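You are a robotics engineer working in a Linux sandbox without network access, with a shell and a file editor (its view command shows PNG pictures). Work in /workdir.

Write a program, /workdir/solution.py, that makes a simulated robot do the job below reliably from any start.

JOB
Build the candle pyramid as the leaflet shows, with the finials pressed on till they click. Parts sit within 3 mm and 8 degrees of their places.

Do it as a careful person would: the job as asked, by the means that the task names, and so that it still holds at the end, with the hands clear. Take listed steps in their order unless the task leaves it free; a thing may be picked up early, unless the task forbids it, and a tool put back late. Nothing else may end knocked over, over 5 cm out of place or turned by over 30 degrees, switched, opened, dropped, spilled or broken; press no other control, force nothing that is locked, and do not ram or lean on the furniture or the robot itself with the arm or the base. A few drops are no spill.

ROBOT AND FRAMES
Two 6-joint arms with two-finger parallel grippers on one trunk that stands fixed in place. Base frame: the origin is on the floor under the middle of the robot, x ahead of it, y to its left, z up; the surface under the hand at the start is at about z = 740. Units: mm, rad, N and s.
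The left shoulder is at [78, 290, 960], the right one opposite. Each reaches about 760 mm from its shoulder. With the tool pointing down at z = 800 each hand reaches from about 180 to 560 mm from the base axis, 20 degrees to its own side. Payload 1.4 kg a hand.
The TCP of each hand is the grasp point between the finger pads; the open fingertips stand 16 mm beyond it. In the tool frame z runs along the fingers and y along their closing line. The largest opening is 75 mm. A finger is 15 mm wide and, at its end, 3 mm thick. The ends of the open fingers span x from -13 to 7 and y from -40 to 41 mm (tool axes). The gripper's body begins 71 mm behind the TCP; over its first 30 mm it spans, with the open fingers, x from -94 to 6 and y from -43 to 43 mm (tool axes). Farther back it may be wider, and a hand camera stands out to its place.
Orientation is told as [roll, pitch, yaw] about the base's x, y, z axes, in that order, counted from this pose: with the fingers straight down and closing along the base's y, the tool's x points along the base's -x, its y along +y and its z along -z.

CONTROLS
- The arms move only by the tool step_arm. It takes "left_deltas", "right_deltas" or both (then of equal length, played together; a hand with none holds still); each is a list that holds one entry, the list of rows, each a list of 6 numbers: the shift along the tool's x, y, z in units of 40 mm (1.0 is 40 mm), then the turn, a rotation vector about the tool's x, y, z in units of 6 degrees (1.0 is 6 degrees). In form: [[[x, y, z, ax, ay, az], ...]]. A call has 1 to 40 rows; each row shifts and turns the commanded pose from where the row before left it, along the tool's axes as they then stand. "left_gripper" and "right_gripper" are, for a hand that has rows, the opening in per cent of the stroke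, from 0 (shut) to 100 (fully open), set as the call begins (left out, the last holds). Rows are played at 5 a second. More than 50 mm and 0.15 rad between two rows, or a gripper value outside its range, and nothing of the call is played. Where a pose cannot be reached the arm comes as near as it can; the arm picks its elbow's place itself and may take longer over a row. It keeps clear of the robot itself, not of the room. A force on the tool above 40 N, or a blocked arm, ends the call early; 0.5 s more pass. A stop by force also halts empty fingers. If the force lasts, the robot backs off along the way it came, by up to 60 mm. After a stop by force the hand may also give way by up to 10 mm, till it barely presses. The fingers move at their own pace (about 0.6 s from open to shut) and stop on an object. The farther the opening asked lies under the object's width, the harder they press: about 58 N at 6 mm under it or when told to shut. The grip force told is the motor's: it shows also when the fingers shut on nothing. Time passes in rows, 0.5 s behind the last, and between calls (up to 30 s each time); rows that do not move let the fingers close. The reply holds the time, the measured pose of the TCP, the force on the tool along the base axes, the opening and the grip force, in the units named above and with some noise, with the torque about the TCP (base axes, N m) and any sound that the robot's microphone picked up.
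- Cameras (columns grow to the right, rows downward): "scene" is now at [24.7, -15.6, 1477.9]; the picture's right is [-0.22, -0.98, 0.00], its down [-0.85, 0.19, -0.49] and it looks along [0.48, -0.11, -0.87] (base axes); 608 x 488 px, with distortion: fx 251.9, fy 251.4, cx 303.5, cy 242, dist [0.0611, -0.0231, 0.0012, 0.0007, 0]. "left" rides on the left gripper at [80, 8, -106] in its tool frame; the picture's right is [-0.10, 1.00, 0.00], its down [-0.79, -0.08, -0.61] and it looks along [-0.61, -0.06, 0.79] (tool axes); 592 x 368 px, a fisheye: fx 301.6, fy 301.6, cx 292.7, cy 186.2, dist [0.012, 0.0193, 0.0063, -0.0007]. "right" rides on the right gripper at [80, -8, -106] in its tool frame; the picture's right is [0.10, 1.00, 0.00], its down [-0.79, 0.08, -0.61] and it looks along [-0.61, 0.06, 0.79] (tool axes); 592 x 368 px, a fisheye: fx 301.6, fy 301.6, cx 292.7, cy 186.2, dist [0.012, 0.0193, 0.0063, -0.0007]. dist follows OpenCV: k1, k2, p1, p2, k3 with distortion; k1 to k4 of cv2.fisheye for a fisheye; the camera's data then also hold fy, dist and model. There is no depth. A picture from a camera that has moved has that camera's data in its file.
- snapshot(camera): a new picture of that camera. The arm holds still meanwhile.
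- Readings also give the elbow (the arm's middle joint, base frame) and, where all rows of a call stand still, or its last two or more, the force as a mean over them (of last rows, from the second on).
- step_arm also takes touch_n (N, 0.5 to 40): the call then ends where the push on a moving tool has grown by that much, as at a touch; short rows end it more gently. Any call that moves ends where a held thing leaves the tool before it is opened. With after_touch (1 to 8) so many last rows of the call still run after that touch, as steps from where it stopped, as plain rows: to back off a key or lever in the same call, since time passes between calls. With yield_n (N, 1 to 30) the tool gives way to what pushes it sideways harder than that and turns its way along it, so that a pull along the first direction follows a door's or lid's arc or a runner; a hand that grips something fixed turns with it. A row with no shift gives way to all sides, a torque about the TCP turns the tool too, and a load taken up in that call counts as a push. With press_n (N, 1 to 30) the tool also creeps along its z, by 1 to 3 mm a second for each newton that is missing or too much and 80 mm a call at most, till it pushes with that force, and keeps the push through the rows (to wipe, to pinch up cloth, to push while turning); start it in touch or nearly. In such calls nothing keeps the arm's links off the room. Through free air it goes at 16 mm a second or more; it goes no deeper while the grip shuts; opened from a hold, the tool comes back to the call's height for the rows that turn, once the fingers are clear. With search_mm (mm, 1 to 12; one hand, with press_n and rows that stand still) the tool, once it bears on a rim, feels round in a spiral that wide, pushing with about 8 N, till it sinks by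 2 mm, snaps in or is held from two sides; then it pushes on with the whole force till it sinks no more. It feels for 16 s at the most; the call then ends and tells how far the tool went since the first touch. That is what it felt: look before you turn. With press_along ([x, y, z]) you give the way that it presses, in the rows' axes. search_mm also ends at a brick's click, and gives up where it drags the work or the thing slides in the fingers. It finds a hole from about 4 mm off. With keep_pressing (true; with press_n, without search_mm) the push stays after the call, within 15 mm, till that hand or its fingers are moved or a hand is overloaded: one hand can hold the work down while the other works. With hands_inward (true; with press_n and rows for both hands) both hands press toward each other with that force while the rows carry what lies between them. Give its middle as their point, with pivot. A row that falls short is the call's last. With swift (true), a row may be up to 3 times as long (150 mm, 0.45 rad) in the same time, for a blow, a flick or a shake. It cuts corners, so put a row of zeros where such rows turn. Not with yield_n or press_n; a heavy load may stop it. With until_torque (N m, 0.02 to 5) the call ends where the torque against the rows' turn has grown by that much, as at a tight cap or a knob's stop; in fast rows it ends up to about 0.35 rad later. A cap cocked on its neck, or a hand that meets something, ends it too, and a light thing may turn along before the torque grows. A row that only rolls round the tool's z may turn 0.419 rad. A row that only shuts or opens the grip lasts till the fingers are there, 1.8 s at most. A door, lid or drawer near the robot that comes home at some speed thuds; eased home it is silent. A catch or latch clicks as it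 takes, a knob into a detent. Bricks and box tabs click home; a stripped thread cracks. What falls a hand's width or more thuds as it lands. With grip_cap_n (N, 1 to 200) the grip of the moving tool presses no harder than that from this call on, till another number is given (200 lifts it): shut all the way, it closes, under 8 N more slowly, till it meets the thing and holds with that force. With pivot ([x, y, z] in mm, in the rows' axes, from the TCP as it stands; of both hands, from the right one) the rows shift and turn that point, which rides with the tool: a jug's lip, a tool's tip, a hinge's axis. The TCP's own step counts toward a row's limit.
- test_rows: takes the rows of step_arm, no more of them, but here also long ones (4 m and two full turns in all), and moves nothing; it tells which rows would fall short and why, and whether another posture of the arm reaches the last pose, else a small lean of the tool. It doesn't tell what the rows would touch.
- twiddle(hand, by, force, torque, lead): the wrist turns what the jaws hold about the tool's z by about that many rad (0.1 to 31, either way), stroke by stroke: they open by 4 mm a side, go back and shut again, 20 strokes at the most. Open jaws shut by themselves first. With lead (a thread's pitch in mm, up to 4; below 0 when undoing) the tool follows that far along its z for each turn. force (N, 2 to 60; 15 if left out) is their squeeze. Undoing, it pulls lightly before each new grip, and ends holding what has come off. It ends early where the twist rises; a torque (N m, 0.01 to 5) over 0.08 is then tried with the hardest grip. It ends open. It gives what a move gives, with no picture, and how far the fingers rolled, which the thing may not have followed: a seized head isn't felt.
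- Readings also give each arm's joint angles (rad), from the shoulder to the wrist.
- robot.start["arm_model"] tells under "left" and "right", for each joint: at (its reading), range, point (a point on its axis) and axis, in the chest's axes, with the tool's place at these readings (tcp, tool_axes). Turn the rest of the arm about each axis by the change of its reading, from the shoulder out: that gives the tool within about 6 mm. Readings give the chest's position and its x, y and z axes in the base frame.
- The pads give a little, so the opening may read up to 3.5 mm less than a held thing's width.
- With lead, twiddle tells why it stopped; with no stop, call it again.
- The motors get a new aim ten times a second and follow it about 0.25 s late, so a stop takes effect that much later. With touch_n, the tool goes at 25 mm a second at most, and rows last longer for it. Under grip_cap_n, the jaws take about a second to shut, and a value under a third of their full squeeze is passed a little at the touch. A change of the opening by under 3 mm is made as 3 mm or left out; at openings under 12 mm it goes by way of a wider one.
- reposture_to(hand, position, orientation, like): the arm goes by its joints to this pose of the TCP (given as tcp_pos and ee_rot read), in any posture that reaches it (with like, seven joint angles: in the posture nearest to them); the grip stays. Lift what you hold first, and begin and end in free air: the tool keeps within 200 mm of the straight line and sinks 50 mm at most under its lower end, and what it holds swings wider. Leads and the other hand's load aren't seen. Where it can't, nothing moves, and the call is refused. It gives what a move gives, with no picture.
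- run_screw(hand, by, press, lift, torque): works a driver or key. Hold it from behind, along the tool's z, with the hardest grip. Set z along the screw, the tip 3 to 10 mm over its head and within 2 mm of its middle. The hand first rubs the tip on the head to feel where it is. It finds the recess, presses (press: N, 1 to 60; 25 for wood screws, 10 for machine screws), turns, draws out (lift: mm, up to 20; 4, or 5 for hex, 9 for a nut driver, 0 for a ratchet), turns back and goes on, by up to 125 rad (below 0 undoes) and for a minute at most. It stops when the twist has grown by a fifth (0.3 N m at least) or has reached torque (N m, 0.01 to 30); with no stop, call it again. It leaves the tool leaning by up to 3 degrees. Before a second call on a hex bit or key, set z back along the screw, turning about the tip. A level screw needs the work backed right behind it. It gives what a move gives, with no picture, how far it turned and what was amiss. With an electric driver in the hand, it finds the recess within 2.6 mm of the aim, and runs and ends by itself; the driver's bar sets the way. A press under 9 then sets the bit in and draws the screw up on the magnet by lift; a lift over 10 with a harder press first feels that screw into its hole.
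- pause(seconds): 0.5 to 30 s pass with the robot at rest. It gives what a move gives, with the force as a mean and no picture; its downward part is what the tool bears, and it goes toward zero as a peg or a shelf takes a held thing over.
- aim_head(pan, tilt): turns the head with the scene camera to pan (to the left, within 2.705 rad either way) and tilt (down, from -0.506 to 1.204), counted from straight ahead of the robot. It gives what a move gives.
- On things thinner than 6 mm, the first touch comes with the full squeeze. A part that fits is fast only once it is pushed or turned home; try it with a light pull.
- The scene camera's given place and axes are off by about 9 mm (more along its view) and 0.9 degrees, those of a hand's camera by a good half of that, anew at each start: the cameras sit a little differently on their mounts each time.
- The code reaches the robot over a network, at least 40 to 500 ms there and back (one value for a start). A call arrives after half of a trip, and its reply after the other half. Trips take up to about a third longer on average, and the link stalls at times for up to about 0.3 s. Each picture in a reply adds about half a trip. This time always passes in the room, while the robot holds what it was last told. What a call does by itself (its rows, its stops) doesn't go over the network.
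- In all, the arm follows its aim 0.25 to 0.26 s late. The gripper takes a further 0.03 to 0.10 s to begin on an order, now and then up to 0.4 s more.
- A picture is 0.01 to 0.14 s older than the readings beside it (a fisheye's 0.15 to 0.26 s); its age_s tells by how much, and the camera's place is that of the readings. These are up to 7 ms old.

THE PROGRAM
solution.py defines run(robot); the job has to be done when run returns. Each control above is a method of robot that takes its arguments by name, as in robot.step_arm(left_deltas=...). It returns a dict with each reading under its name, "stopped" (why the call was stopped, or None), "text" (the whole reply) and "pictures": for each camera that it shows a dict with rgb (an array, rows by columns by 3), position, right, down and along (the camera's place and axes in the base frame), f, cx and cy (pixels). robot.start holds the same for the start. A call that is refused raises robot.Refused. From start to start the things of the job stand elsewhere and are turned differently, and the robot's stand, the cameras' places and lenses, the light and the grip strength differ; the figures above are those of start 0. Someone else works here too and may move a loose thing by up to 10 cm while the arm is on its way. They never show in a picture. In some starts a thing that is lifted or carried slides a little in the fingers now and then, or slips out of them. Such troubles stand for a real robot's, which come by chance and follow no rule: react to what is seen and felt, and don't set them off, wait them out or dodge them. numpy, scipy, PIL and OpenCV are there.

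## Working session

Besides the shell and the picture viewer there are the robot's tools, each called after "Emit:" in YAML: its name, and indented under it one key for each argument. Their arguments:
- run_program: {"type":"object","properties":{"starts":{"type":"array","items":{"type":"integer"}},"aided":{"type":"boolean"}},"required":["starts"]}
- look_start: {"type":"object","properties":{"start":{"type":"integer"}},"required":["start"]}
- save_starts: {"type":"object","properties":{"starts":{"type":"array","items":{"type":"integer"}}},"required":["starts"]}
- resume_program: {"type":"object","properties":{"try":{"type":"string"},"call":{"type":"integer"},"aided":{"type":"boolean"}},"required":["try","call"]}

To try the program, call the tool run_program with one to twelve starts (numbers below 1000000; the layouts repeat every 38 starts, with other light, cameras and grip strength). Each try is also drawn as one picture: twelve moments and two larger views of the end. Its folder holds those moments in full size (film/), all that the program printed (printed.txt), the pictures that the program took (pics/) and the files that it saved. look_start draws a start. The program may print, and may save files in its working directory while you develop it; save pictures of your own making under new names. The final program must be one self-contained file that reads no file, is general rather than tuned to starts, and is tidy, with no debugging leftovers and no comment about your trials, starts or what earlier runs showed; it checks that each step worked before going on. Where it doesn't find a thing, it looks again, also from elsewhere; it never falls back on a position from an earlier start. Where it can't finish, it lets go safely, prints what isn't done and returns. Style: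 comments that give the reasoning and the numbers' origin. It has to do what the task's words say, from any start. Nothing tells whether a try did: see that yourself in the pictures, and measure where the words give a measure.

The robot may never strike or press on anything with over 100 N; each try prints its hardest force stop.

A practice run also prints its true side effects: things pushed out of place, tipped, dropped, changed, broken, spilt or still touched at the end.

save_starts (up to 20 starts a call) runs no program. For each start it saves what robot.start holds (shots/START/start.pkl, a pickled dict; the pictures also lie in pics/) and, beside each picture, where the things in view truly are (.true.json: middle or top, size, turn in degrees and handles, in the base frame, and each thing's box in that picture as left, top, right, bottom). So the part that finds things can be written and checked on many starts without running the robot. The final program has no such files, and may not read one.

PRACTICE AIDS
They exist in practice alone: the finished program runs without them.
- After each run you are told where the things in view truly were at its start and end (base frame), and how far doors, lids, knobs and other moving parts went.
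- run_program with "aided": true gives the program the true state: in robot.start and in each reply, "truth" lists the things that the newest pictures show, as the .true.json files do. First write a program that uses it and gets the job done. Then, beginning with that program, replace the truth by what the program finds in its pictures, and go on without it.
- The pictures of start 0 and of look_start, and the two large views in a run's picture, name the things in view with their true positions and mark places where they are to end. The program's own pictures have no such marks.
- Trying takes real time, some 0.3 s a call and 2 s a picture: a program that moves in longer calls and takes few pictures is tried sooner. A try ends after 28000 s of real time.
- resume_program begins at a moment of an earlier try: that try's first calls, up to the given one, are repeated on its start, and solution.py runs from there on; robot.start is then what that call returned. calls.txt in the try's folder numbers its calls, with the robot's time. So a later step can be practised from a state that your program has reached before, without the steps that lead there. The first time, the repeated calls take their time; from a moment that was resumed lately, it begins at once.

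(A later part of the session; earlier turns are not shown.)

```bash
cd /workdir && cat src/p8*.py
```

```text
# ---------------------------------------------------------------- the job

# The leaflet's steps after the base: the part, what carries it, where on that its foot goes, and the mouths.
STEPS = [(TURNTABLE, BASE, [23.2 * UP], [7.8]),
         (TREE, TURNTABLE, TREE_FEET, [7.2]),
         (PILLAR, BASE, PILLAR_FEET, [12]),
         (CANDLE, BASE, CUPS, [10.5]),
         (CROWN, BASE, [130 * UP], [17]),
         (FINIAL, PILLAR, [131 * UP], [8]),
         (SHAFT, CROWN, [-100 * UP], [125, 20]),
         (WHEEL, SHAFT, [148.6 * UP], [13.4])]
TIGHT = CANDLE, FINIAL
REGRASP = 5.0       # the cost of setting a part down and taking it anew
AWKWARD = 7.0       # a grasp that costs more is worth avoiding
HOPELESS = 25.0     # what it counts to have no grasp at all
SURE_REACH = 630.0  # from an arm's root, to a part that lies on the bench
RELEASED, LEANING = sigmas(1, 2.5, 1.5, 1), sigmas(2.5, 2, 10, 1)   # a part let go in its seat, a tree in a cup
EIGHTHS = turn_z(np.arange(0, 360, 45) * DEG)


def seats_on(things, step):
    shape, carrier, feet, mouths = step
    seats = [Seat(shape, thing, frame(foot), mouths) for thing in things if thing.shape is carrier for foot in feet]
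    return sorted(seats, key=lambda seat: -seat.place[0])   # far ones first, while the way to them is free


def pyramid_on(base, steps):
    """The base with the seats of all parts that these steps put on it."""
    things = [base]
    for step in steps:
        things += seats_on(things, step)
    return things


def is_tippy(thing):
    return thing.shape in (TREE, PILLAR, SHAFT) and not tilt_of(thing.pose)


def carried(things, way):
    return [Thing(thing.shape, way @ thing.pose, FIXED) for thing in things]


def swept(parts, base, way):
    """The parts that the base would brush on that move."""
    centres = np.linspace(base.place, moved(way, base.place), 5)[:, :2]
    gaps = [cKDTree(moved(part.pose, part.shape.skin)[:, :2]).query(centres)[0] - BASE.radius for part in parts]
    return [part for part, gap in zip(parts, gaps) if gap.min() < min(gap[0] - 0.5, 11)]


class Builder(Handler):
    site = np.zeros(3)  # where the base was last found to stand well
    ready_for = None    # the number of the step that the bench was last made ready for

    def build(self):
        if not self.things:  #DEV-
            self.get_to_know()
            checkpoint(self, "survey")  #DEV
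        for _ in range(40):     # twice the number of parts, since some may have to be set again
            if not self.persist():
                return
        raise Trouble("parts keep coming off")

    def advance(self, thorough):
        """Does the next thing in the leaflet's order and tells whether there was one. If not, the hands go clear."""
        self.heed_pops()
        for number, step in enumerate(STEPS):
            if self.open_seats(step):
                if any(arm.held and arm.held.shape is not step[0] for arm in self.arms):
                    self.deliver(self.places_aside())
                if thorough and not any(arm.held for arm in self.arms):
                    if step[0] in DISCS and self.clear_disc(self.one(step[0])):
                        return True
                    self.prepare(number)
                for _ in range(8 if thorough and step[0] is PILLAR else 0):
                    if not any(self.rake_in(finial, self.open_seats(step)[0]) for finial in self.loose(FINIAL)):
                        break
                self.fill(self.open_seats(step)[0])
                checkpoint(self, step[0].name)  #DEV
                return True
        self.back_off(True)
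        return False

    def heed_pops(self):
        """A finial that was bumped loose looks like the others, so all of them are then pressed again."""
        for arm in self.arms:
            for finial in self.all(FINIAL) if arm.pops else ():
                if finial.foot is not None:
                    finial.hang(None, finial.pose, RELEASED)
                    finial.foot, finial.clicked, finial.presses = None, False, 1
            arm.pops = 0

    def prepare(self, number):
        if np.linalg.norm(self.one(BASE).place - self.site) > 15:
            self.set_base(number)
        elif number != self.ready_for:
            self.clear_behind(number)
        self.site = self.one(BASE).place
        if STEPS[number][0] is PILLAR or number != self.ready_for and STEPS[number][0] in (CANDLE, CROWN):
            # Once pillars stand, a hand reaches in between them only where the spin nears its limit.
            self.square_turntable(5 - len(self.loose(PILLAR)) / 2)
        self.ready_for = number

    def get_to_know(self):
        """Surveys the bench, and looks again from elsewhere while that fails or a part is missing."""
        for pan in (0, 0.25, -0.25):
            try:
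                self.survey(pan)
                if not self.has_kit():
                    self.take_stock()
            except Trouble as trouble:
                print(f"Trouble: {trouble}.")
                self.things = []
            if self.has_kit():
                return
        if not self.things:
            raise Trouble("the kit cannot be made out")

    def has_kit(self):
        return all(len(self.all(shape)) == count for shape, count in COUNTS.items() if shape is not LEAFLET)

    def find_missing(self):
        """A part that is found in its seat counts as set, unless it has to be pressed."""
        known = list(self.things)
        super().find_missing()
        for step in STEPS:
            built = [thing for thing in self.things if thing.shape is BASE or thing.foot is not None]
            for seat, part in itertools.product(seats_on(built, step), self.loose(step[0])):
                if part not in known and part.shape not in TIGHT and seat.has(part, 2):
                    seat.keep(part)

    def persist(self):
        """Advances by one part, and after trouble tries anew. The last tries leave out what only prepares."""
        for attempt in range(9):
            try:
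                return self.advance(attempt < 5)
            except Trouble as trouble:
                print(f"Trouble: {trouble}.")
                note("TROUBLE", trouble); trouble_hook(self)  #DEV
                self.recover(isinstance(trouble, Changed), attempt % 3 == 2)
        raise Trouble("too many tries have failed")

    def recover(self, changed, afresh):
        """Backs off, and takes stock if the bench has changed. To begin afresh, it also empties the hands."""
        for arm in self.arms:
            if not arm.is_parked():
                self.mishaps.append(arm.pose)
                arm.doubt += np.diag([0.004, 0.004]) ** 2   # a contact may have taught it wrong leads
        for attempt in range(4):
            try:
                self.back_off(afresh and attempt < 2)
            except Trouble as trouble:
                print(f"Trouble: {trouble}.")
                note("TROUBLE2", trouble)  #DEV
                changed = True
                for arm in self.arms:
                    with contextlib.suppress(Trouble):
                        self.draw_back(arm)
            if all(arm.is_parked() for arm in self.arms):
                return self.take_stock() if changed or afresh else None
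        raise Trouble("an arm cannot get clear")

    def back_off(self, emptied):
        for arm in sorted(self.arms, key=lambda arm: (arm.held is not None, -arm.opening)):
            if arm.held and arm.held.clicked:
                seats = [seat for step in STEPS if step[0] is arm.held.shape for seat in seats_on(self.things, step)]
                self.finish([arm], min(seats, key=lambda seat: np.linalg.norm(seat.offset(arm.held))))
            if arm.held and emptied and self.best_place(self.places_aside())[0] < np.inf:
                self.deliver(self.places_aside())
            self.park(arm)

    def places_aside(self):
        """Where the held part can be put down: as it would rest, or failing that, however it sits in the fingers."""
        part, relief = self.arms[0].held or self.arms[1].held, self.relief()
        stations = self.stations_for(part.shape, relief)
        for station in list(stations):
            station.rest = is_tippy(station) * REGRASP * part.shape.height / TREE.height
            if tilt_of(station.pose):
                # The fingertips may reach the bench first. A short drop is better than toppling and rolling away.
                stations.append(Seat(part.shape, None, shifted(station.pose, 6 * UP)))
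                stations[-1].rest = 1.5 * REGRASP
        spots = self.free_spots(relief, part.shape.reach + 10)
        for spot, heading, lean in itertools.product(spots, (-45, 0, 45), (0, 30)):
            rotation = attitude(heading * DEG, lean * DEG)
            depth = -(np.r_[FINGER_POINTS, moved(part.local, part.shape.skin)] @ rotation[2]).min()
            stations.append(Seat(part.shape, None, frame(spot + (depth + 2) * UP, rotation) @ part.local))
            stations[-1].rest = HOPELESS
        return stations

    def open_seats(self, step):
        self.one(step[1])
        return [seat for seat in seats_on(self.things, step)
                if not any(part.parent is seat.parent and seat.has(part, 5) for part in self.all(seat.shape))]

    def loose(self, shape):
        return [part for part in self.all(shape) if part.parent is None]

    def pick_cost(self, part, relief):
        return Holds(self.arms, part, relief).costs.min()

    def set_base(self, number):
        """Slides and turns the base by one of its cups, if need be, so that all seats and all parts can be got at."""
        base = self.one(BASE)
        group = [base] + [thing for thing in self.things if base in thing.chain()[1:]]
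        staying = []
        for _ in range(8):  # the cup turns a little in the grip, and parts may have to be moved in between
            parts = [part for shape in (FINIAL, TREE, TURNTABLE, CROWN, WHEEL)
                     for part in self.loose(shape) if part not in staying]
            move = self.plan_base(group, parts, number)
            blocking = swept(parts, base, move[0]) if move else []
            if blocking:
                if not self.move_aside(blocking[0], *carried([base], move[0])):
                    staying.append(blocking[0])
                continue
            if move:
                self.drag(group, *move)
            if not (self.clear_behind(number) or move):
                return

    def plan_base(self, group, parts, number):
        """The best move for the base, if any is worth while. The parts can be taken out of its way."""
        base = group[0]
        small = sorted((part for part in parts if part.shape.is_small), key=lambda part: -part.middle[0])
        now = {part: self.pick_cost(part, self.relief([part])) for part in parts}
        at_best = {part: np.clip(self.pick_cost(part, self.relief([*group, part])), AWKWARD, 3 * HOPELESS)
                   for part in small}

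        def cost(way, limit):
            there, gone = Thing(BASE, way @ base.pose, FIXED), swept(parts, base, way)
            total = sum(2 * REGRASP + now[part] for part in gone)
            for part in small:
                if total < limit and part not in gone and np.linalg.norm(part.middle - there.middle) < 250:
                    then = self.pick_cost(part, self.relief([*group, *gone, part], [there]))
                    total += np.clip(then, at_best[part], 3 * HOPELESS) - at_best[part]
            return total + self.hardest_seat(there, number, limit - total)

        shifts = [np.zeros(3)] + [length * level(way * DEG)
                                  for length in (20, 40, 60, 85, 115) for way in range(90, 271, 30)]
        cups = [Thing(CUP, frame(cup), FIXED, base) for cup in CUPS]
        return self.plan_slide(group, cups, shifts, range(-42, 43, 14), cost, parts)

    def shift_rack(self, part):
        """Makes room for a part by sliding the long rack, by less than what would count as out of place."""
        for rack in self.all(LONG_RACK):
            riders = [shaft for shaft in self.loose(SHAFT) if stands_in(shaft, rack)]
            home, group = self.homes.setdefault(rack, rack.place), [rack, *riders, *self.all(SLEEVE)]
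            shifts = [home - rack.place + length * level(way * DEG) for length in (25, 40) for way in range(0, 360, 45)]
            bars = [Thing(BAR, frame([0, y, 0], turn_z(90 * DEG)), FIXED, rack) for y in (-30, 0, 30)]

            def cost(way, limit):
                return self.pick_cost(part, self.relief([part, *group], carried(group, way)))

            move = self.plan_slide(group, bars, shifts, [0], cost)
            if move:
                self.drag(group, *move)

    def square_turntable(self, within):
        """Turns the turntable back by one of its trees, to within so many degrees, since any touch spins it."""
        turntable, trees = self.one(TURNTABLE), self.all(TREE)

        def cost(way, limit):
            return HOPELESS * np.allclose(way, np.eye(4))

        for attempt in range(5):
            spin = -wrapped(bearing(turntable.local[:3, 0]), 90 * DEG) / DEG
            note("SPIN", spin)  #DEV
            askew = abs(spin) > within + attempt / 2
            stroke = np.clip(spin, -20, 20)     # so far a straight way is within half a millimetre of the arc
            move = askew and self.plan_slide([turntable, *trees], trees, [np.zeros(3)], [stroke], cost)
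            if not move:
                return
            self.drag([turntable, *trees], *move)

    def plan_slide(self, group, handles, shifts, spins, cost, movable=()):
        """The move of a thing, with what stands in it, that lowers the cost most for the least effort, if one does."""
        thing, fixed, others, whole = group[0], self.relief([*group, *movable]), self.relief(group), self.relief()
        holds = [Holds(self.arms, handle, whole, picking=False) for handle in handles]
        tools = np.reshape([each.tools for each in holds], (-1, 4, 4))
        openings = np.ravel([each.openings for each in holds])
        axes = np.repeat([handle.place for handle in handles], len(tools) // len(handles), 0)
        moves = [(1 + np.linalg.norm(shift) / 70 + (spin / 35) ** 2, shift, spin * DEG)
                 for shift in shifts for spin in spins]
        least, best = cost(np.eye(4), np.inf), None
        for effort, shift, spin in sorted(moves, key=lambda move: move[0]):
            shares = np.linspace(0, 1, 5)
            ways = frame(thing.place + shares[:, None] * shift, turn_z(shares * spin)) @ frame(-thing.place)
            gaps = fixed.gaps(moved(ways @ thing.pose, thing.shape.skin), below=-1.0)
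            if effort + 1.5 > least or gaps.min() < min(gaps[0], 11):
                continue
            total = effort + cost(ways[-1], least - effort)
            if total < least:
                drags = np.stack([each.costs for each in holds], 1).reshape(2, -1)
                # A tree turns in its hole, so the hand need not swing toward a pillar with it.
< truncated lines 293-324 >
...ase, number, without=(), besides=()):
        """The relief as it will be when the step of that number begins."""
        used = [BASE] + [step[0] for step in STEPS[:number]]
        gone = [thing for thing in self.things if thing.shape in used or thing.foot is not None]
        return self.relief([*without, *gone], [*besides, *pyramid_on(base, STEPS[:number])])

    def hardest_seat(self, base, now, limit):
        """The cost of the hardest seat from this step on, on a base in that place, or any cost over the limit."""
        worst = 0.0
        for number in (3, 5, 1, 2, 6, 7):   # the likeliest to be hard come first
            if number >= now and worst < min(limit, HOPELESS):
                relief = self.foresee(base, number)
                for seat in seats_on(pyramid_on(base, STEPS[:number]), STEPS[number]):
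                    if worst < min(limit, HOPELESS):
                        worst = max(worst, seat.find_holds(self.arms, relief).costs.min())
        return min(worst, HOPELESS)

    def clear_behind(self, now):
        """Brings parts of later steps out from where the growing pyramid would shut them in; tells whether it has."""
        base, cleared = self.one(BASE), False
        for number, step in list(enumerate(STEPS))[now + 1:]:
            for part in self.loose(step[0]):
                cost = self.pick_cost(part, self.foresee(base, number + 1, self.all(step[0])))
                if cost > AWKWARD and self.pick_cost(part, self.relief([part])) < cost - REGRASP:
                    cleared |= self.move_aside(part, base)
        return cleared

    def clear_disc(self, disc):
        """Takes a loose part off a disc that is to be set; tells whether it has."""
        riders = [part for part in self.loose(TREE) + self.loose(FINIAL)
                  if np.hypot(*(part.middle - disc.place)[:2]) < disc.shape.radius and part.middle[2] > disc.middle[2]]
        return any(self.move_aside(part, self.one(BASE)) for part in riders)

    def move_aside(self, part, base):
        """Puts the part where it can be got at when the pyramid has grown on that base; tells whether it could."""
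        number = [step[0] for step in STEPS].index(part.shape)
        seat = seats_on(pyramid_on(base, STEPS[:number]), STEPS[number])[-1]
        seat.find_holds(self.arms, self.foresee(base, number))
        stations = self.stations(seat, self.relief([part], pyramid_on(base, STEPS[:number + 1])))
        stations = [station for station in stations if not station.parent]
        note("CLEAR", part.shape.name, part.middle.round())  #DEV
        cost, *pick = self.best_pick([part], stations)
        if cost < np.inf:
            self.lift(self.fetch(*pick))
            self.deliver(stations)
        return bool(cost < np.inf)

    def rake_in(self, finial, seat):
        """Draws a finial nearer that lies beyond the fingers' reach, and tells whether it has.

        The rake is the foot of a pillar, which then stays in the hand for the next stroke, or for that seat.
        """
        strokes, relief = self.strokes_for(finial), self.relief([finial])
        if strokes and not any(arm.held for arm in self.arms):
            seat.find_holds(self.arms, relief)
            detour = np.min([start.find_holds(self.arms, relief).least + start.rest for start, _ in strokes], 0)
            cost, *pick = self.best_pick(self.loose(PILLAR), [seat], detour)
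            note("RAKE pick", cost, detour.min())  #DEV
            if cost < np.inf:
                self.lift(self.fetch(*pick))
        choices = []
        for arm, (start, way) in itertools.product([arm for arm in self.arms if arm.held], strokes):
            tools = start.pose @ SPINS @ inverse(arm.held.local)
            costs = np.max([pose_costs(arm, shifted(tools, share * way), relief, arm.opening, start.lift)
                            for share in (0, 0.5, 1)], 0)
            costs += start.rest + self.unease(tools)
            if costs.min() < np.inf:
                choices.append((costs.min(), arm, Seat(PILLAR, finial, start.local @ SPINS[costs.argmin()]), way))
        if choices:
            _, arm, start, way = min(choices, key=lambda choice: choice[0])
            note("RAKE", finial.middle, finial.pose[:3, 2], "way", way, "pillar", start.pose[:3, 2], "cost", _, start.rest)  #DEV
            self.place(arm, start)
            arm.glide(shifted(start.tool(arm.held, -2), way), 4.0, learn=False)
            self.things.remove(finial)
            self.back_off(False)
            self.take_stock()
            checkpoint(self, "rake")  #DEV
        return bool(choices)

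    def strokes_for(self, finial):
        """For a finial that needs them, pairs of a pillar's place behind it and the way to draw it from there."""
        if any(np.hypot(*(finial.middle - arm.calibration.root)[:2]) < SURE_REACH for arm in self.arms):
            return []
        now, later = self.relief([finial]), self.foresee(self.one(BASE), 6, self.all(FINIAL))
        if self.pick_cost(finial, later) < 2 * AWKWARD:
            return []
        spot, strokes = np.r_[finial.middle[:2], TABLE], []

        def cost_at(goal):
            # It turns as it is pushed, so a goal is the better the more of its turns can be picked up there.
            turns = [Thing(FINIAL, frame(goal, spin) @ FINIAL.rests()[1], FIXED) for spin in EIGHTHS[:4]]
            return np.mean([min(self.pick_cost(turned, later), HOPELESS) for turned in turns])

        for direction in level(np.arange(100, 261, 10) * DEG):
            lengths = [far for far in range(45, 181, 45)
                       if now.gaps(spot + np.outer(range(20, far, 5), direction)) >= 15]
            cost = min([HOPELESS] + [length / 25 + cost_at(spot + length * direction) for length in lengths])
            behind = spot - (FINIAL.reach + 11) * direction + 8 * UP
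            for arm, slant in itertools.product(self.arms, (5, 20, 35)) if cost < HOPELESS else ():
                pose = frame(behind, turn_z(bearing(spot - arm.calibration.root)) @ turn_y(-slant * DEG))
                if now.gaps(moved(shifted(pose, np.outer(range(0, 61, 10), direction)), PILLAR.skin)).min() >= 6:
                    strokes.append((Seat(PILLAR, finial, inverse(finial.pose) @ pose), 60 * direction))
                    strokes[-1][0].rest = cost + slant / 15
        return strokes

    def fill(self, seat):
        """Brings a part to the seat, by way of places on the bench if no one grasp will do."""
        for _ in range(5):
            relief, places = self.relief(), [seat]
            stuck = [part for part in self.loose(seat.shape) if seat.has(part, 30)]
            seat.find_holds(self.arms, self.relief(stuck))
            if stuck and any(arm.held for arm in self.arms):
                self.deliver(self.places_aside())
                continue
            if stuck and seat.shape in TIGHT and seat.aside(stuck[0]) < 4 and tilt_of(stuck[0].pose) < 12 * DEG:
                # It has found its way in. Lifting a finial from here could pull its pillar out.
                if self.finish([self.fetch(*self.best_pick(stuck, places)[1:])], seat):
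                    return
                continue
            if not any(arm.held for arm in self.arms):
                parts = stuck or self.loose(seat.shape)
                if parts and all(self.pick_cost(part, self.relief([part])) > 2 * AWKWARD for part in parts):
                    self.shift_rack(parts[0])
                    relief = self.relief()
                cost, *pick = self.best_pick(parts, places)
                if cost > seat.holds.costs.min() + REGRASP + 4:
                    places += self.stations(seat, self.relief(parts) if len(parts) == 1 else relief)
                    cost, *pick = self.best_pick(parts, places)
                note("FETCH", seat.shape.name, "for", seat.place, "cost", cost)  #DEV
                self.lift(self.fetch(*pick))
            if len(places) == 1 and self.best_place(places)[0] > seat.holds.costs.min() + 3 * REGRASP:
                places += self.stations(seat, relief)
            if self.deliver(places):
                return
        raise Trouble(f"the {seat.shape.name} does not come to sit")

    def stations(self, seat, relief):
        """Free places on the bench, each with the cost of getting a part from there to the seat."""
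        stations = self.stations_for(seat.shape, relief)
        if seat.shape is TREE:
            # A hand that has taken a lying tree meets the bench before the tree is upright. But a
            # candle cup takes the tree's foot at a slant, and there it can be taken anew.
            stations += [Seat(TREE, self.one(BASE), frame(cup + 10 * UP, spin @ turn_y(20 * DEG)) @ frame(-5 * UP))
                         for cup in CUPS for spin in EIGHTHS]
        for station in stations:
            station.find_holds(self.arms, relief)
        for _ in range(3):
            onward = np.min([place.holds.least + place.rest for place in [seat] + stations], 0)
            for station in stations:
                station.rest = REGRASP * (1 + 3 * is_tippy(station)) + (station.holds.costs + onward).min()
        return stations

    def stations_for(self, shape, relief):
        stations = []
        for rest in shape.rests():
            radius = shape.reach if tilt_of(rest) else min(shape.reach, shape.radius + 20)
            spins = EIGHTHS if tilt_of(rest) else EIGHTHS[:1 + GRASPS[shape].keyed]
            for spot in self.free_spots(relief, radius + 10):
                stations += [Seat(shape, None, frame(spot, spin) @ rest) for spin in spins]
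        return stations

    def free_spots(self, relief, radius):
        """The roomiest spots within easy reach of the left arm, of the right one and of both."""
        heights = relief.layers[0][tuple(np.moveaxis(GRID[..., :2] - relief.CORNER, -1, 0).astype(int))]
        bench = ndimage.binary_fill_holes(ndimage.binary_closing(self.bare, iterations=3))
        inside, room, headroom = (GRID_STEP * ndimage.distance_transform_edt(free)
                                  for free in (bench, heights == 0, heights < 60))
        room = np.minimum(room, inside + 0.6 * max(radius - 50, 0))     # a large part may overhang the bench a little
        merits = np.where(room > radius, room.clip(None, radius + 35) + 0.3 * headroom.clip(None, 160), -np.inf)
        reaches = np.linalg.norm([(GRID - arm.calibration.root)[..., :2] for arm in self.arms], axis=-1)
        stretch, spots = np.abs(reaches - reaches.clip(350, 430)), []   # in that ring a hand can lean most freely
        for penalty in [np.maximum(*stretch), *stretch] * 2:
            if merits.max() > -np.inf:
                spots.append(GRID.reshape(-1, 3)[np.argmax(merits - 0.5 * penalty)])
                merits[np.linalg.norm(GRID - spots[-1], axis=2) < 80] = -np.inf
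        return spots

    def best_pick(self, parts, places, detour=0.0):
        """The cheapest way to take one of the parts to one of the places."""
        picks = [(np.inf, None, None, None)]
        onward = detour + np.min([place.holds.least + place.rest for place in places] or [np.inf], 0)
        for part in parts:
            holds = Holds(self.arms, part, self.relief([part]))
            costs = holds.costs + onward + self.unease(holds.tools)
            picks.append((costs.min(), part, holds, np.unravel_index(costs.argmin(), costs.shape)))
        return min(picks, key=lambda pick: pick[0])

    def fetch(self, part, holds, choice):
        if part is None:
            raise Trouble("no part for this step can be got at")
        arm = self.arms[choice[0]]
        note("  pick", part.middle, "tilt %.0f" % (tilt_of(part.pose) / DEG), arm.name, holds.costs[choice], holds.tools[choice[1:]][:3, 2])  #DEV
        self.grasp(arm, part, holds.tools[choice[1:]], holds.openings[choice[1:]], GRASPS[part.shape].widths[choice[1]])
        self.take(arm, part, GRASPS[part.shape].crossings[choice[1]])
        return arm

    def best_place(self, places):
        """The cheapest of the places for the part as it sits in the hand, with the spin to give it there."""
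        arm, relief, choices = self.arms[self.arms[0].held is None], self.relief(), [(np.inf, None, None, None)]
        for place in places:
            spins = SPINS[::9] if GRASPS[place.shape].keyed else SPINS
            tools = place.pose @ spins @ inverse(arm.held.local)
            costs = np.minimum(*(pose_costs(arm, tools, relief, arm.opening + 2 + RELEASE_ROOM, place.lift, reserve)
                                 + 4 * (1 - reserve) for reserve in (0, 1)))
            costs += place.rest + self.unease(tools) + slant_costs(tools)
            choices.append((costs.min(), arm, place, spins[costs.argmin()]))
        return min(choices, key=lambda choice: choice[0])

    def deliver(self, places):
        """Puts the held part down in the best of the places; tells whether it now sits in the pyramid."""
        cost, arm, seat, spin = self.best_place(places)
        if np.isinf(cost):
            raise Trouble("there is no place for the part as it is held")
        note("  deliver", "SEAT" if seat.mouths else "station", seat.middle, cost - seat.rest, (seat.pose @ spin @ inverse(arm.held.local))[:3, 2])  #DEV
        seat = Seat(seat.shape, seat.parent, seat.local @ spin, seat.mouths)
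        return self.finish(self.place(arm, seat), seat)

    def finish(self, arms, seat):
        """Presses the held part home if it is a tight one, lets go of it and looks whether it sits."""
        arm, part = arms[0], arms[0].held
        home = not seat.mouths or part.shape not in TIGHT or part.clicked or self.press(arm, seat)
        if seat.mouths and part.shape is CANDLE:
            self.check_entry(arms, seat)
        part.hang(None, seat.pose, RELEASED if seat.mouths else LEANING if seat.parent else STANDING)
        try:
            self.release(arm)
        finally:
            if part.clicked:
                seat.keep(part)
        if seat.parent:
            self.see(arms, part, self.landmarks(seat))
            note("RESULT", part.middle - seat.middle, tilt_of(part.pose) / DEG)  #DEV
            within = 2.5 if home else 1.2
            if part.shape is FINIAL:
                # It counts by its click, short of which it stands over 1 mm proud. If it is lower
                # and a second press makes no sound either, its click has gone unheard.
                within = 0.8 * (part.presses > 1 and not home)
            if seat.mouths and seat.has(part, within):
                seat.keep(part)
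            if part.parent:
                print(f"A {part.shape.name} has {'clicked on' if part.clicked else 'been seen in its place'}.")
            if part.shape in (PILLAR, CANDLE):
                self.find_spin()
            if self.fallen(0.65 * GOOD):
                raise Changed("a part of the pyramid does not show")
        self.park(self.other(arm))
        return part.parent is not None
```

```bash
cd /workdir && cat src/p7*.py
```

```text
# ---------------------------------------------------------------- handling

# A held part's slack in the tool's axes. The pads leave it least along and about their own plane.
GRIPPED = np.array([1.0, 0.3, 1.0, 0.5 * DEG, 1.5 * DEG, 0.5 * DEG])
GLIMPSE = 0.05  # the least share of a thing that is worth fitting
AIM = 0.65  # how well a part is lined up before it goes down; the chamfers catch nearly twice that
APART = 45  # how far the arms keep from each other: each is known to a centimetre, and sways as much


class Seat(Thing):
    """A place for a part. Its mouths are the heights over it at which the part has to find a hole or a pin."""

    def __init__(self, shape, parent, local, mouths=()):
        super().__init__(shape, local, FIXED, parent)
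        self.mouths, self.lift = mouths, max(mouths, default=0) + 22
        self.holds, self.rest = None, 0.0 if mouths else np.inf     # the grasps here, the cost of the way on

    def find_holds(self, arms, relief):
        self.holds = Holds(arms, self, relief, RELEASE_ROOM if self.mouths else PICK_ROOM, max(self.lift, HOVER), False)
        return self.holds

    def tool(self, part, height):
        """The tool's pose that has the held part so high over the seat."""
        return shifted(self.pose @ inverse(part.local), height * UP)

    def offset(self, part):
        return part.place - self.place

    def aside(self, part):
        return np.hypot(*self.offset(part)[:2])

    def has(self, part, within):
        # No part can be too low, nor can the shaft be aside in its two holes, so that is mostly the look's error.
        x, y, z = part.middle - self.middle
        aside = np.hypot(x, y) * (0.35 if self.shape is SHAFT and within < 10 else 1)
        return np.hypot(aside, max(z, -0.4 * z)) < within and tilt_of(part.pose) < 2 * within * DEG

    def keep(self, part):
        """Counts the part as built in here."""
        part.hang(self.parent, part.pose, SEATED)
        part.foot = self.local[:3, 3]
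        part.reseat()


def points_near(things, point):
    """Twenty points on the things, the more of them the nearer to that point."""
    points = np.vstack([moved(thing.pose, thing.shape.skin) for thing in things])
    points = points[np.argsort(np.linalg.norm(points - point, axis=1))]
    return points[np.int32(np.geomspace(0.02, 0.5, 20) * len(points))]


def is_amiss(qualities):
    """Whether a thing should show in some of the pictures, but fits in none."""
    return (qualities > 0).any() and not (qualities > GOOD).any()


def stands_in(part, rack):
    return part.shape is SHAFT and rack.shape.distance(moved(inverse(rack.pose), part.place[None]))[0] < 1


class Handler(Bench):
    """Looks at parts, picks them up and puts them into their seats."""

    def other(self, arm):
        return self.arms[arm is self.arms[0]]

    def relief(self, without=(), besides=()):
        things = [thing for thing in self.things if thing not in without and thing.parent not in self.arms]
        return Relief([*things, *besides], self.clutter)

    def unease(self, tools):
        """A cost for tool poses within some 30 degrees of one that had trouble, so that a new try differs."""
        return sum(4 * (np.linalg.norm((tools - pose)[..., 3], axis=-1) < 70)
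                   * np.exp(-((tools - pose)[..., :3] ** 2).sum((-1, -2)) / 0.6) for pose in self.mishaps)

    def way(self, arm, goal):
        """The way up, across and down to a set of joint angles, and how near it comes to the other arm."""
        way = over_the_top(arm, goal, self.relief())
        return way, distance_between(arm, np.vstack(way), self.other(arm))

    def travel(self, arm, goal, opening=None):
        self.check_hold(arm)
        (up, across, down), distance = self.way(arm, goal)
        if distance < 12 and distance < distance_between(arm, arm.angles, self.other(arm)) - 3:
            raise Trouble("the arms are in each other's way")
        if len(up) > 1:
            arm.follow(up[1:])
        arm.drop_trim()
        arm.sweep(down[0], opening)
        if len(down) > 1:
            arm.settle(arm.pose_at(down[0]), arm.place, 2.0)
            arm.follow(down[1:])
        self.check_hold(arm)

    def park(self, arm):
        """Parks the arm, after the other one if that has the freer way."""
        other = self.other(arm)
        if not arm.is_parked():
            distance = self.way(arm, arm.parked)[1]
            if distance < APART and not other.is_parked() and self.way(other, other.parked)[1] > distance:
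                self.travel(other, other.parked)
            self.travel(arm, arm.parked)

    def draw_back(self, arm):
        """Shifts a hand that is near the other arm by 40 mm, the way that gains most distance from the start."""
        other = self.other(arm)
        if distance_between(arm, arm.angles, other) < APART:
            goals = arm.angles_at(shifted(arm.pose, 40 * BALL[BALL[:, 2] >= 0]))
            relief, ways = self.relief(), [between(arm.angles, goal, 4) for goal in goals[arm.leeway(goals) > 0]]
            ways = [way for way in ways if relief.gaps(arm_points(arm, way), below=8.0).min() >= 8]
            if ways:
                arm.follow(max(ways, key=lambda way: distance_between(arm, way, other)), learn=False)

    def check_hold(self, arm):
        """Raises if the held part is gone. The fingers may have shut on its tip since, so they are opened."""
        if arm.held and (arm.slipped or arm.opening < arm.grip_width - 3):
            name, arm.held = arm.held.shape.name, None
            self.things = [thing for thing in self.things if thing.parent is not arm]
            arm.grip(arm.grip_width + 2 + RELEASE_ROOM)
            raise Changed(f"the {name} has left the fingers")

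    def look(self, arms, subjects, wary=False, earlier=()):
        """Measures the subjects, and the large things near them, in a new picture of each arm and in earlier ones.

        It gives the quality of each subject in each picture, or nan where it is hidden. A wary
        look does not go by glimpses, and makes sure that those large things have not been moved.
        """
        views = self.views = [*(View(self.picture(arm.name), arm.mount, FIXED, arm) for arm in arms), *earlier]
        self.check_hold(arms[0])
        for arm, view in zip(arms, views):
            view.screen_with(arm.hand + arm.body() + self.other(arm).hand + [Thing(WRIST, self.other(arm).pose, FIXED)])
        near = sorted((thing for thing in self.large() if thing not in subjects),
                      key=lambda thing: np.linalg.norm(thing.middle - subjects[0].middle))
        pairs, held = [], arms[0].held
        for view in views:
            shown = [thing for thing in near[:3] if visible(view, thing, self.things) > 0.3][:2]
            shown += [thing for thing in subjects if visible(view, thing, self.things) > (0.25 if wary else GLIMPSE)]
            pairs += [(view, thing) for thing in shown]
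        slacks = {thing: thing.slack for subject in subjects for thing in subject.chain()
                  if thing in self.things and thing.foot is None}
        best = None
        for doubt in (1, 3, 10):
            # A part may have slid in the fingers or on the bench, so a poor fit gets a wider search.
            for thing in self.things:
                thing.reseat()
            for thing, slack in slacks.items():
                thing.slack = slack * (doubt if thing is held else min(doubt, 3))
            fits = dict(zip(pairs, measure(pairs, self.things)))
            for thing, slack in slacks.items():
                thing.slack = slack
            # That may also go astray, so it counts only if it fits clearly better.
            merit = sum(fit.quality * min(fit.count / 60, 1) for fit in fits.values())
            if best is None or merit > best[0] + 0.05:
                best = merit, fits, {node: node.local for pair in pairs for end in pair for node in end.chain()}
            _, fits, poses = best
            for node, local in poses.items():
                node.local = local
            telling = {pair: fit.quality for pair, fit in fits.items() if fit.count >= Fit.FEWEST}
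            qualities = np.array([[telling.get((view, thing), np.nan) for view in views] for thing in subjects])
            if not (qualities < GOOD).any() or doubt > 1 and ((qualities[-1] > GOOD).any() or not held):
                break
        seen(self, views, fits, subjects)  #DEV
        for arm in arms:
            arm.keep_trim()
        for (_, thing), fit in fits.items() if wary else ():
            if thing not in subjects and fit.share > 0.4 and fit.quality < 0.7 * GOOD:
                raise Changed(f"the {thing.shape.name} is not where it was seen")
        return qualities

    def see(self, arms, part, landmarks=(), earlier=()):
        """Measures a part against some landmarks. One at least has to show, and the first has to fit if it does."""
        qualities = self.look(arms, [*landmarks, self.whole(part)], earlier=earlier)
        good = (qualities > GOOD).any(1)
        if landmarks and is_amiss(qualities[0]):
            raise Changed("the pyramid is not as it was")
        if part is arms[0].held and not part.shape.is_small and (qualities[-1, 1:] < 0.6 * GOOD).any():
            self.find_swing(part)
            raise Trouble(f"the {part.shape.name} has swung in the fingers")
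        if not good[-1] or landmarks and not good[:-1].any():
            raise Trouble(f"the {(landmarks[0] if good[-1] else part).shape.name} is not where it was expected")
        return qualities

    def find_swing(self, part):
        """Tells whether it finds how far a held part has swung between the pads, which its own camera hardly sees."""
        pads = part.parent.pose @ frame(10 * UP)
        poses = pads @ frame(rotation=turn_y(np.arange(-64, 65, 8) * DEG)) @ inverse(pads) @ part.pose
        for view in self.views:
            view.hang(None, view.pose, FIXED)
        trials = [double(part, sigmas(4, 3, 3, 3), pose) for pose in poses]
        qualities = [min(fit.quality for fit in measure([(view, trial) for view in self.views[::-1]], self.things))
                     for trial in trials]
        note("  swing", np.array(qualities))  #DEV
        if max(qualities) > GOOD:
            part.hang(part.parent, trials[np.argmax(qualities)].pose, GRIPPED)
        return max(qualities) > GOOD

    def see_over(self, arms, seat, mouth, doubtful):
        """Measures the held part against its seat. That takes two directions; in doubt, the other hand gives both."""
        qualities = self.see(arms, arms[0].held, self.landmarks(seat))
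        if seat.shape is TREE and (doubtful or is_amiss(qualities[-2])):
            self.find_spin()
            if is_amiss(self.see(arms, arms[0].held, self.landmarks(seat))[-2]):
                raise Changed("the turntable is not as it was")
        blind = visible(self.views[0], self.landmarks(seat)[0], self.things) <= GLIMPSE
        if len(arms) > 1 and (doubtful or blind or not qualities[-1, 1] > GOOD):
            first = self.views[1]
            first.hang(None, first.pose, arms[1].slack)
            self.observe(arms[0], seat, seat.place + (mouth + 5) * UP, first.place)
            self.see(arms, arms[0].held, self.landmarks(seat), [first])

    def landmarks(self, seat):
        """What shows where a seat is: the pyramid as a whole, then the parts that the new one has to meet."""
        mates = self.all({CROWN: PILLAR, FINIAL: CROWN, SHAFT: TURNTABLE}.get(seat.shape))
        return [self.whole(thing) for thing in dict.fromkeys([self.one(BASE), *mates, seat.parent])]

    def identify(self, arm, part):
        """Makes sure from close by that the part lies as it was thought to. Small ones are easily mistaken."""
        middle, axis = part.middle, part.pose[:3, 2]
        quality, pose = self.look([arm], [part], wary=True)[0, 0], part.pose
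        if np.isnan(quality):
            return
        self.things.remove(part)
        if part.shape.is_small or quality < GOOD:
            trials = [self.try_pose(part.shape, guess, self.views, 1.0)
                      for guess in guesses(part.shape, pose, part.shape.rests())]
            quality, pose = max([(quality + 0.05, pose)] + trials, key=lambda trial: trial[0])
        if quality < GOOD + 0.05:
            self.mirages.append(middle)
            raise Changed(f"the {part.shape.name} is not where it was seen")
        part.hang(part.parent, pose, part.slack)
        self.things.append(part)
        if np.linalg.norm(part.middle - middle) > 8 or pose[:3, 2] @ axis < np.cos(15 * DEG):
            raise Trouble(f"the {part.shape.name} lies otherwise than it seemed")

    def grasp(self, arm, part, tool, opening, width):
        """Grips the part with the tool at that pose, as it is relative to the part. Gives the pose last aimed at."""
        offset, axis = shifted(tool, -part.middle), part.pose[:3, 2]
        self.park(self.other(arm))
        self.travel(arm, arm.angles_at(shifted(tool, HOVER * UP)), opening)
        if any(thing.parent is part for thing in self.things):
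            self.see([arm], part)
        else:
            self.identify(arm, part)

        def goal(height):
            swing = wrapped(bearing(part.pose[:3, 2]) - bearing(axis)) * (axis[2] < 0.6)
            return frame(part.middle + height * UP, turn_z(swing)) @ offset

        arm.settle(goal(HOVER), arm.place, 2.0)
        arm.glide(goal(0.5))
        # In the shade between the fingers a dark part shows only faintly.
        if self.look([arm], [self.whole(part)])[0, 0] < 0.6 * GOOD:
            raise Trouble(f"the {part.shape.name} is not between the fingers")
        arm.settle(goal(0), arm.place, 1.2)
        note("   at grasp", arm.place - goal(0)[:3, 3])  #DEV
        arm.grip(0)
        note("   opening", arm.opening, width, twist_of(inverse(arm.pose) @ part.pose)[:3])  #DEV
        if not width - 5.5 < arm.opening < width + 2:
            shut = arm.opening
            arm.grip(opening)
            raise Trouble(f"the fingers shut to {shut:.0f} mm on the {part.shape.name}")
        return goal(0)

    def take(self, arm, part, crossing):
        """Counts the gripped part as held. The pads have turned it straight about the point between them."""
        local = inverse(arm.pose) @ part.pose
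        crossing, axis = moved(local, crossing), local[:3, 2]
        straight = unit(axis * ([0, 1, 0] if abs(axis[1]) > 0.75 else [1, 0, 1]))
        local = frame(crossing * [1, 0, 1], turn_between(axis, straight)) @ shifted(local, -crossing)
        part.hang(arm, arm.pose @ local, GRIPPED)
        arm.held, arm.grip_width, arm.slipped = part, arm.opening, False

    def lift(self, arm):
        """Lifts the held part. The shaft can bind in its sleeve and take the rack along; then both are set down."""
        part, start = arm.held, arm.angles
        sleeves = [Seat(SHAFT, rack, inverse(rack.pose) @ part.pose)
                   for rack in self.all(LONG_RACK) if stands_in(part, rack)]
        arm.glide(shifted(arm.pose, (56 if sleeves else 30) * UP), 6.0, learn=False)
        for sleeve in sleeves:
            self.look(self.observe(arm, sleeve, part.place), [part])
            if self.has_risen(sleeve.parent, part.pose @ inverse(sleeve.local)):
                arm.follow(between(arm.angles, start, 10), learn=False)
                part.hang(None, sleeve.pose, STANDING)
                self.release(arm)
                raise Changed("the rack has come along with the shaft")
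        self.see([arm], part)

    def has_risen(self, rack, pose):
        """Whether the rack fits the latest pictures clearly better near that pose in the air than where it stood."""
        trials = [double(rack, 3 * STANDING), double(rack, sigmas(5, 8, 4, 5), pose)]
        qualities = [max([GOOD] + [fit.quality for fit in measure([(view, trial) for view in self.views], self.things)])
                     for trial in trials]
        note("  rack", np.array(qualities), trials[0].place - rack.place, trials[1].place - rack.place)  #DEV
        return qualities[1] > qualities[0] + 0.05 and trials[1].place[2] > TABLE + 8

    def observe(self, worker, seat, point, first=None):
        """Brings the other hand to where it best sees how far a point is from a first eye, or else the worker's."""
        arm, relief = self.other(worker), self.relief()
        angles = viewpoints(arm, point)
        angles = angles[body_gaps(arm, angles, hand_points(75)[::12]) > 40]
        angles = np.vstack([some[relief.gaps(arm_points(arm, some), below=22.0) >= 20]
                            for some in np.array_split(angles, 8)])
        eyes = moved(arm.pose_at(angles), arm.mount[None, :3, 3])[:, 0]
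        sight = unit(point - (moved(worker.pose, worker.mount[:3, 3]) if first is None else first))
        # The parts' long edges are upright, so a level angle between the two sights counts most.
        merits = np.linalg.norm(np.cross(unit(point - eyes), sight) * [0.5, 0.5, 1], axis=1)
        merits /= (np.linalg.norm(point - eyes, axis=1) + 100) * (1 + self.unease(arm.pose_at(angles)) / 4)
        axis = moved(inverse(arm.pose_at(angles)) @ worker.held.pose, np.outer((0.3, 0.6, 0.9), seat.shape.height * UP))
        for own, at in zip([*FINGERS, PALM], np.outer((-37.5, 37.5, 0), (0, 1, 0))):
            merits *= 1 - 0.7 * own.hides(axis.reshape(-1, 3) - at, arm.mount[:3, 3] - at, 0).reshape(-1, 3).mean(1)
        mates = self.all(PILLAR) if seat.shape is CROWN else [seat.parent]
        blocking = [thing for thing in self.things if thing not in (worker.held, *mates)]
        blocking += worker.hand + [Thing(WRIST, worker.pose, FIXED)]
        on_part, on_mates = points_near([worker.held], point), points_near(mates, point)
        checked = np.zeros(len(merits), bool)
        while len(merits) and merits.max() > 0:
            best = merits.argmax()
            if checked[best]:
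                way = np.vstack(over_the_top(arm, angles[best], relief))
                if distance_between(arm, way, worker) > APART:
                    note("   observer", eyes[best] - point, merits[best] * 300, len(merits), checked.sum())  #DEV
                    self.travel(arm, angles[best], 75)
                    return [worker, arm]
                merits[best] = 0
            elif distance_between(arm, angles[best], worker, seat.offset(worker.held)[2]) > APART:
                same = np.linalg.norm(eyes - eyes[best], axis=1) < 1
                merits[same] *= (unhidden(on_part, eyes[best], blocking + mates)
                                 * (0.2 + unhidden(on_mates, eyes[best], blocking + [worker.held])) / 1.2)
                checked |= same
            else:
                merits[best] = 0
        return [worker]

    def place(self, arm, seat):
        """Brings the held part into the seat, but for a last bit that it slides by itself. Gives the watching arms."""
        part, arms = arm.held, [arm]
        # A shaft that was taken anew may still be through the crown.
        mouths = [mouth for mouth in seat.mouths if mouth < seat.offset(part)[2] + 20 or seat.aside(part) > 10]
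        if len(mouths) == len(seat.mouths):
            self.travel(arm, arm.angles_at(seat.tool(part, seat.lift)))
            arm.settle(seat.tool(part, seat.lift), part.place, 2.0)
        if seat.parent:
            arms = self.observe(arm, seat, seat.place + (np.mean(mouths or 10) + 5) * UP)
            self.see(arms, part, self.landmarks(seat))
        else:
            self.look(arms, [part])
        if not mouths:
            arm.settle(seat.tool(part, seat.lift), part.place, 1.0)
            arm.glide(seat.tool(part, -2), 5.0, learn=False)
        for mouth in mouths:
            if not any(self.enter(arms, seat, mouth, attempt > 0) for attempt in range(4)):
                raise Trouble(f"the {part.shape.name} does not go in")
        if seat.offset(part)[2] > 4.5 and part.shape not in (TREE, PILLAR, FINIAL, SHAFT):
            step = arm.nudge(seat.tool(part, 1), part.place, 1.0, 0, 1.5 * DEG)
            arm.follow(between(arm.angles, arm.angles + step, 4), learn=False)
            note("   lowered", seat.offset(part))  #DEV
        return arms

    def enter(self, arms, seat, mouth, doubtful):
        """Lines the held part up over a mouth and dips it in. If it meets the rim, it is raised again."""
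        arm, part = arms[0], arms[0].held
        if np.isinf(pose_costs(arm, seat.tool(part, 1)[None], self.relief(), arm.opening + 2, 0, 0)[0]):
            raise Trouble(f"the {part.shape.name} has slid in the fingers")
        # The crown meets four tenons at once and the shaft two holes, so these two have to be straighter.
        askew = (0.5 if part.shape in (CROWN, SHAFT) else 1.2) * DEG
        if seat.offset(part)[2] > mouth + 11:
            arm.settle(seat.tool(part, seat.offset(part)[2]), part.place, 2.0, askew=askew)
            arm.glide(seat.tool(part, mouth + 6), 6.0)
        # At its second mouth the shaft is led by the first, where nudges would mostly bind it.
        led = mouth < seat.mouths[0]
        for attempt in range(3 if led else 6):
            arc = arm.rates(part.place)[:, 1]
            if attempt or not led:
                goal = shifted(seat.tool(part, mouth), 5 * arc / arc[2])
                arm.settle(goal, part.place, (0.65 + led) * AIM, 2.5, askew)
            self.see_over(arms, seat, mouth, doubtful)
            arc, over = arm.rates(part.place)[:, 1], seat.offset(part)[2] - mouth
            miss = np.hypot(*(seat.offset(part) - arc / arc[2] * over)[:2])
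            tilt = turn_vector(part.pose[:3, :3] @ seat.pose[:3, :3].T) * [1, 1, part.shape is CROWN]
            note("   miss", (seat.offset(part) - arc / arc[2] * over)[:2], "h", over, tilt / DEG)  #DEV
            if miss > 15:
                raise Trouble(f"the {part.shape.name} has been pushed aside")
            if miss < (1 + led) * AIM and 0.5 < over < 9 and np.linalg.norm(tilt) < (1.5 + led) * askew:
                break
        if miss > 2.5 * (1 + led) * AIM or over > 12 or np.linalg.norm(tilt) > 3 * DEG:
            return False
        for _ in range(2):
            if seat.offset(part)[2] > mouth - 2:
                arm.dip(seat.offset(part)[2] - mouth + 4, part.place)
                note("   dipped", seat.offset(part) - mouth * UP)  #DEV
        self.look(arms, [*self.landmarks(seat), part])
        note("   seen", seat.offset(part) - mouth * UP)  #DEV
        depth, aside = mouth - seat.offset(part)[2], seat.aside(part)
        # The turntable tips under a tree before its peg is far in.
        deep = depth > 1.5 and aside < (min(1 + 0.4 * depth, 3) if part.shape is TREE else 3)
        caught = depth > 0.7 and aside < (2 if led or part.shape in (PILLAR, CANDLE) else 1) * AIM
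        if (deep or caught) and (part.shape is not PILLAR or self.press(arm, seat)):
            return True
        arm.glide(shifted(arm.pose, (mouth + 7 - seat.offset(part)[2]) * UP), 4.0, learn=False)
        return False

    def press(self, arm, seat):
        """Presses the held part down ever harder, and tells whether that has worked.

        A finial has to click, a candle has to reach the bottom, and a pillar has to be so far in that it cannot topple.
        """
        part, home = arm.held, False
        # Taking back a push of over 20 N can pop a part off again, so a new grasp is tried first.
        most = min(20 + 8 * part.presses, 40)
        part.presses += 1
        with contextlib.suppress(Stopped):
            for force in (3, 6, 9) if part.shape is PILLAR else range(4, most + 1, 4):
                arm.push(force, part.place, 2.0 * (force < 10 and part.shape is not FINIAL))
                note("   push", force, seat.offset(part))  #DEV
                height = seat.offset(part)[2] + Arm.GIVE * force
                home = {PILLAR: height < 7, CANDLE: force >= 12 and height < 1}.get(part.shape, part.clicked)
                if home:
                    break
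        home = home or part.clicked
        arm.relax()
        return home

    def check_entry(self, arms, seat):
        """Raises if a pressed candle has skidded onto the rim or in the fingers. The readings sink then as well.

        It has to be seen to be out, since lifting one that is fast would lift the base.
        """
        part = arms[0].held
        qualities = self.look(arms, [*self.landmarks(seat), part])[-1]
        shown = self.find_swing(part) if (qualities < 0.6 * GOOD).any() else (qualities > GOOD).any()
        note("  entry", part.shape.name, seat.offset(part), qualities, shown)  #DEV
        if shown and (seat.offset(part)[2] > seat.mouths[-1] - 2.5 or seat.aside(part) > 5):
            raise Trouble(f"the {part.shape.name} has missed its hole")

    def release(self, arm):
        try:
            with contextlib.suppress(Stopped):
                arm.relax()
            arm.grip(arm.opening + 2 + RELEASE_ROOM)
        finally:
            arm.held = None
        arm.follow(ascent(arm, arm.angles, self.relief(), 3)[1:])
```

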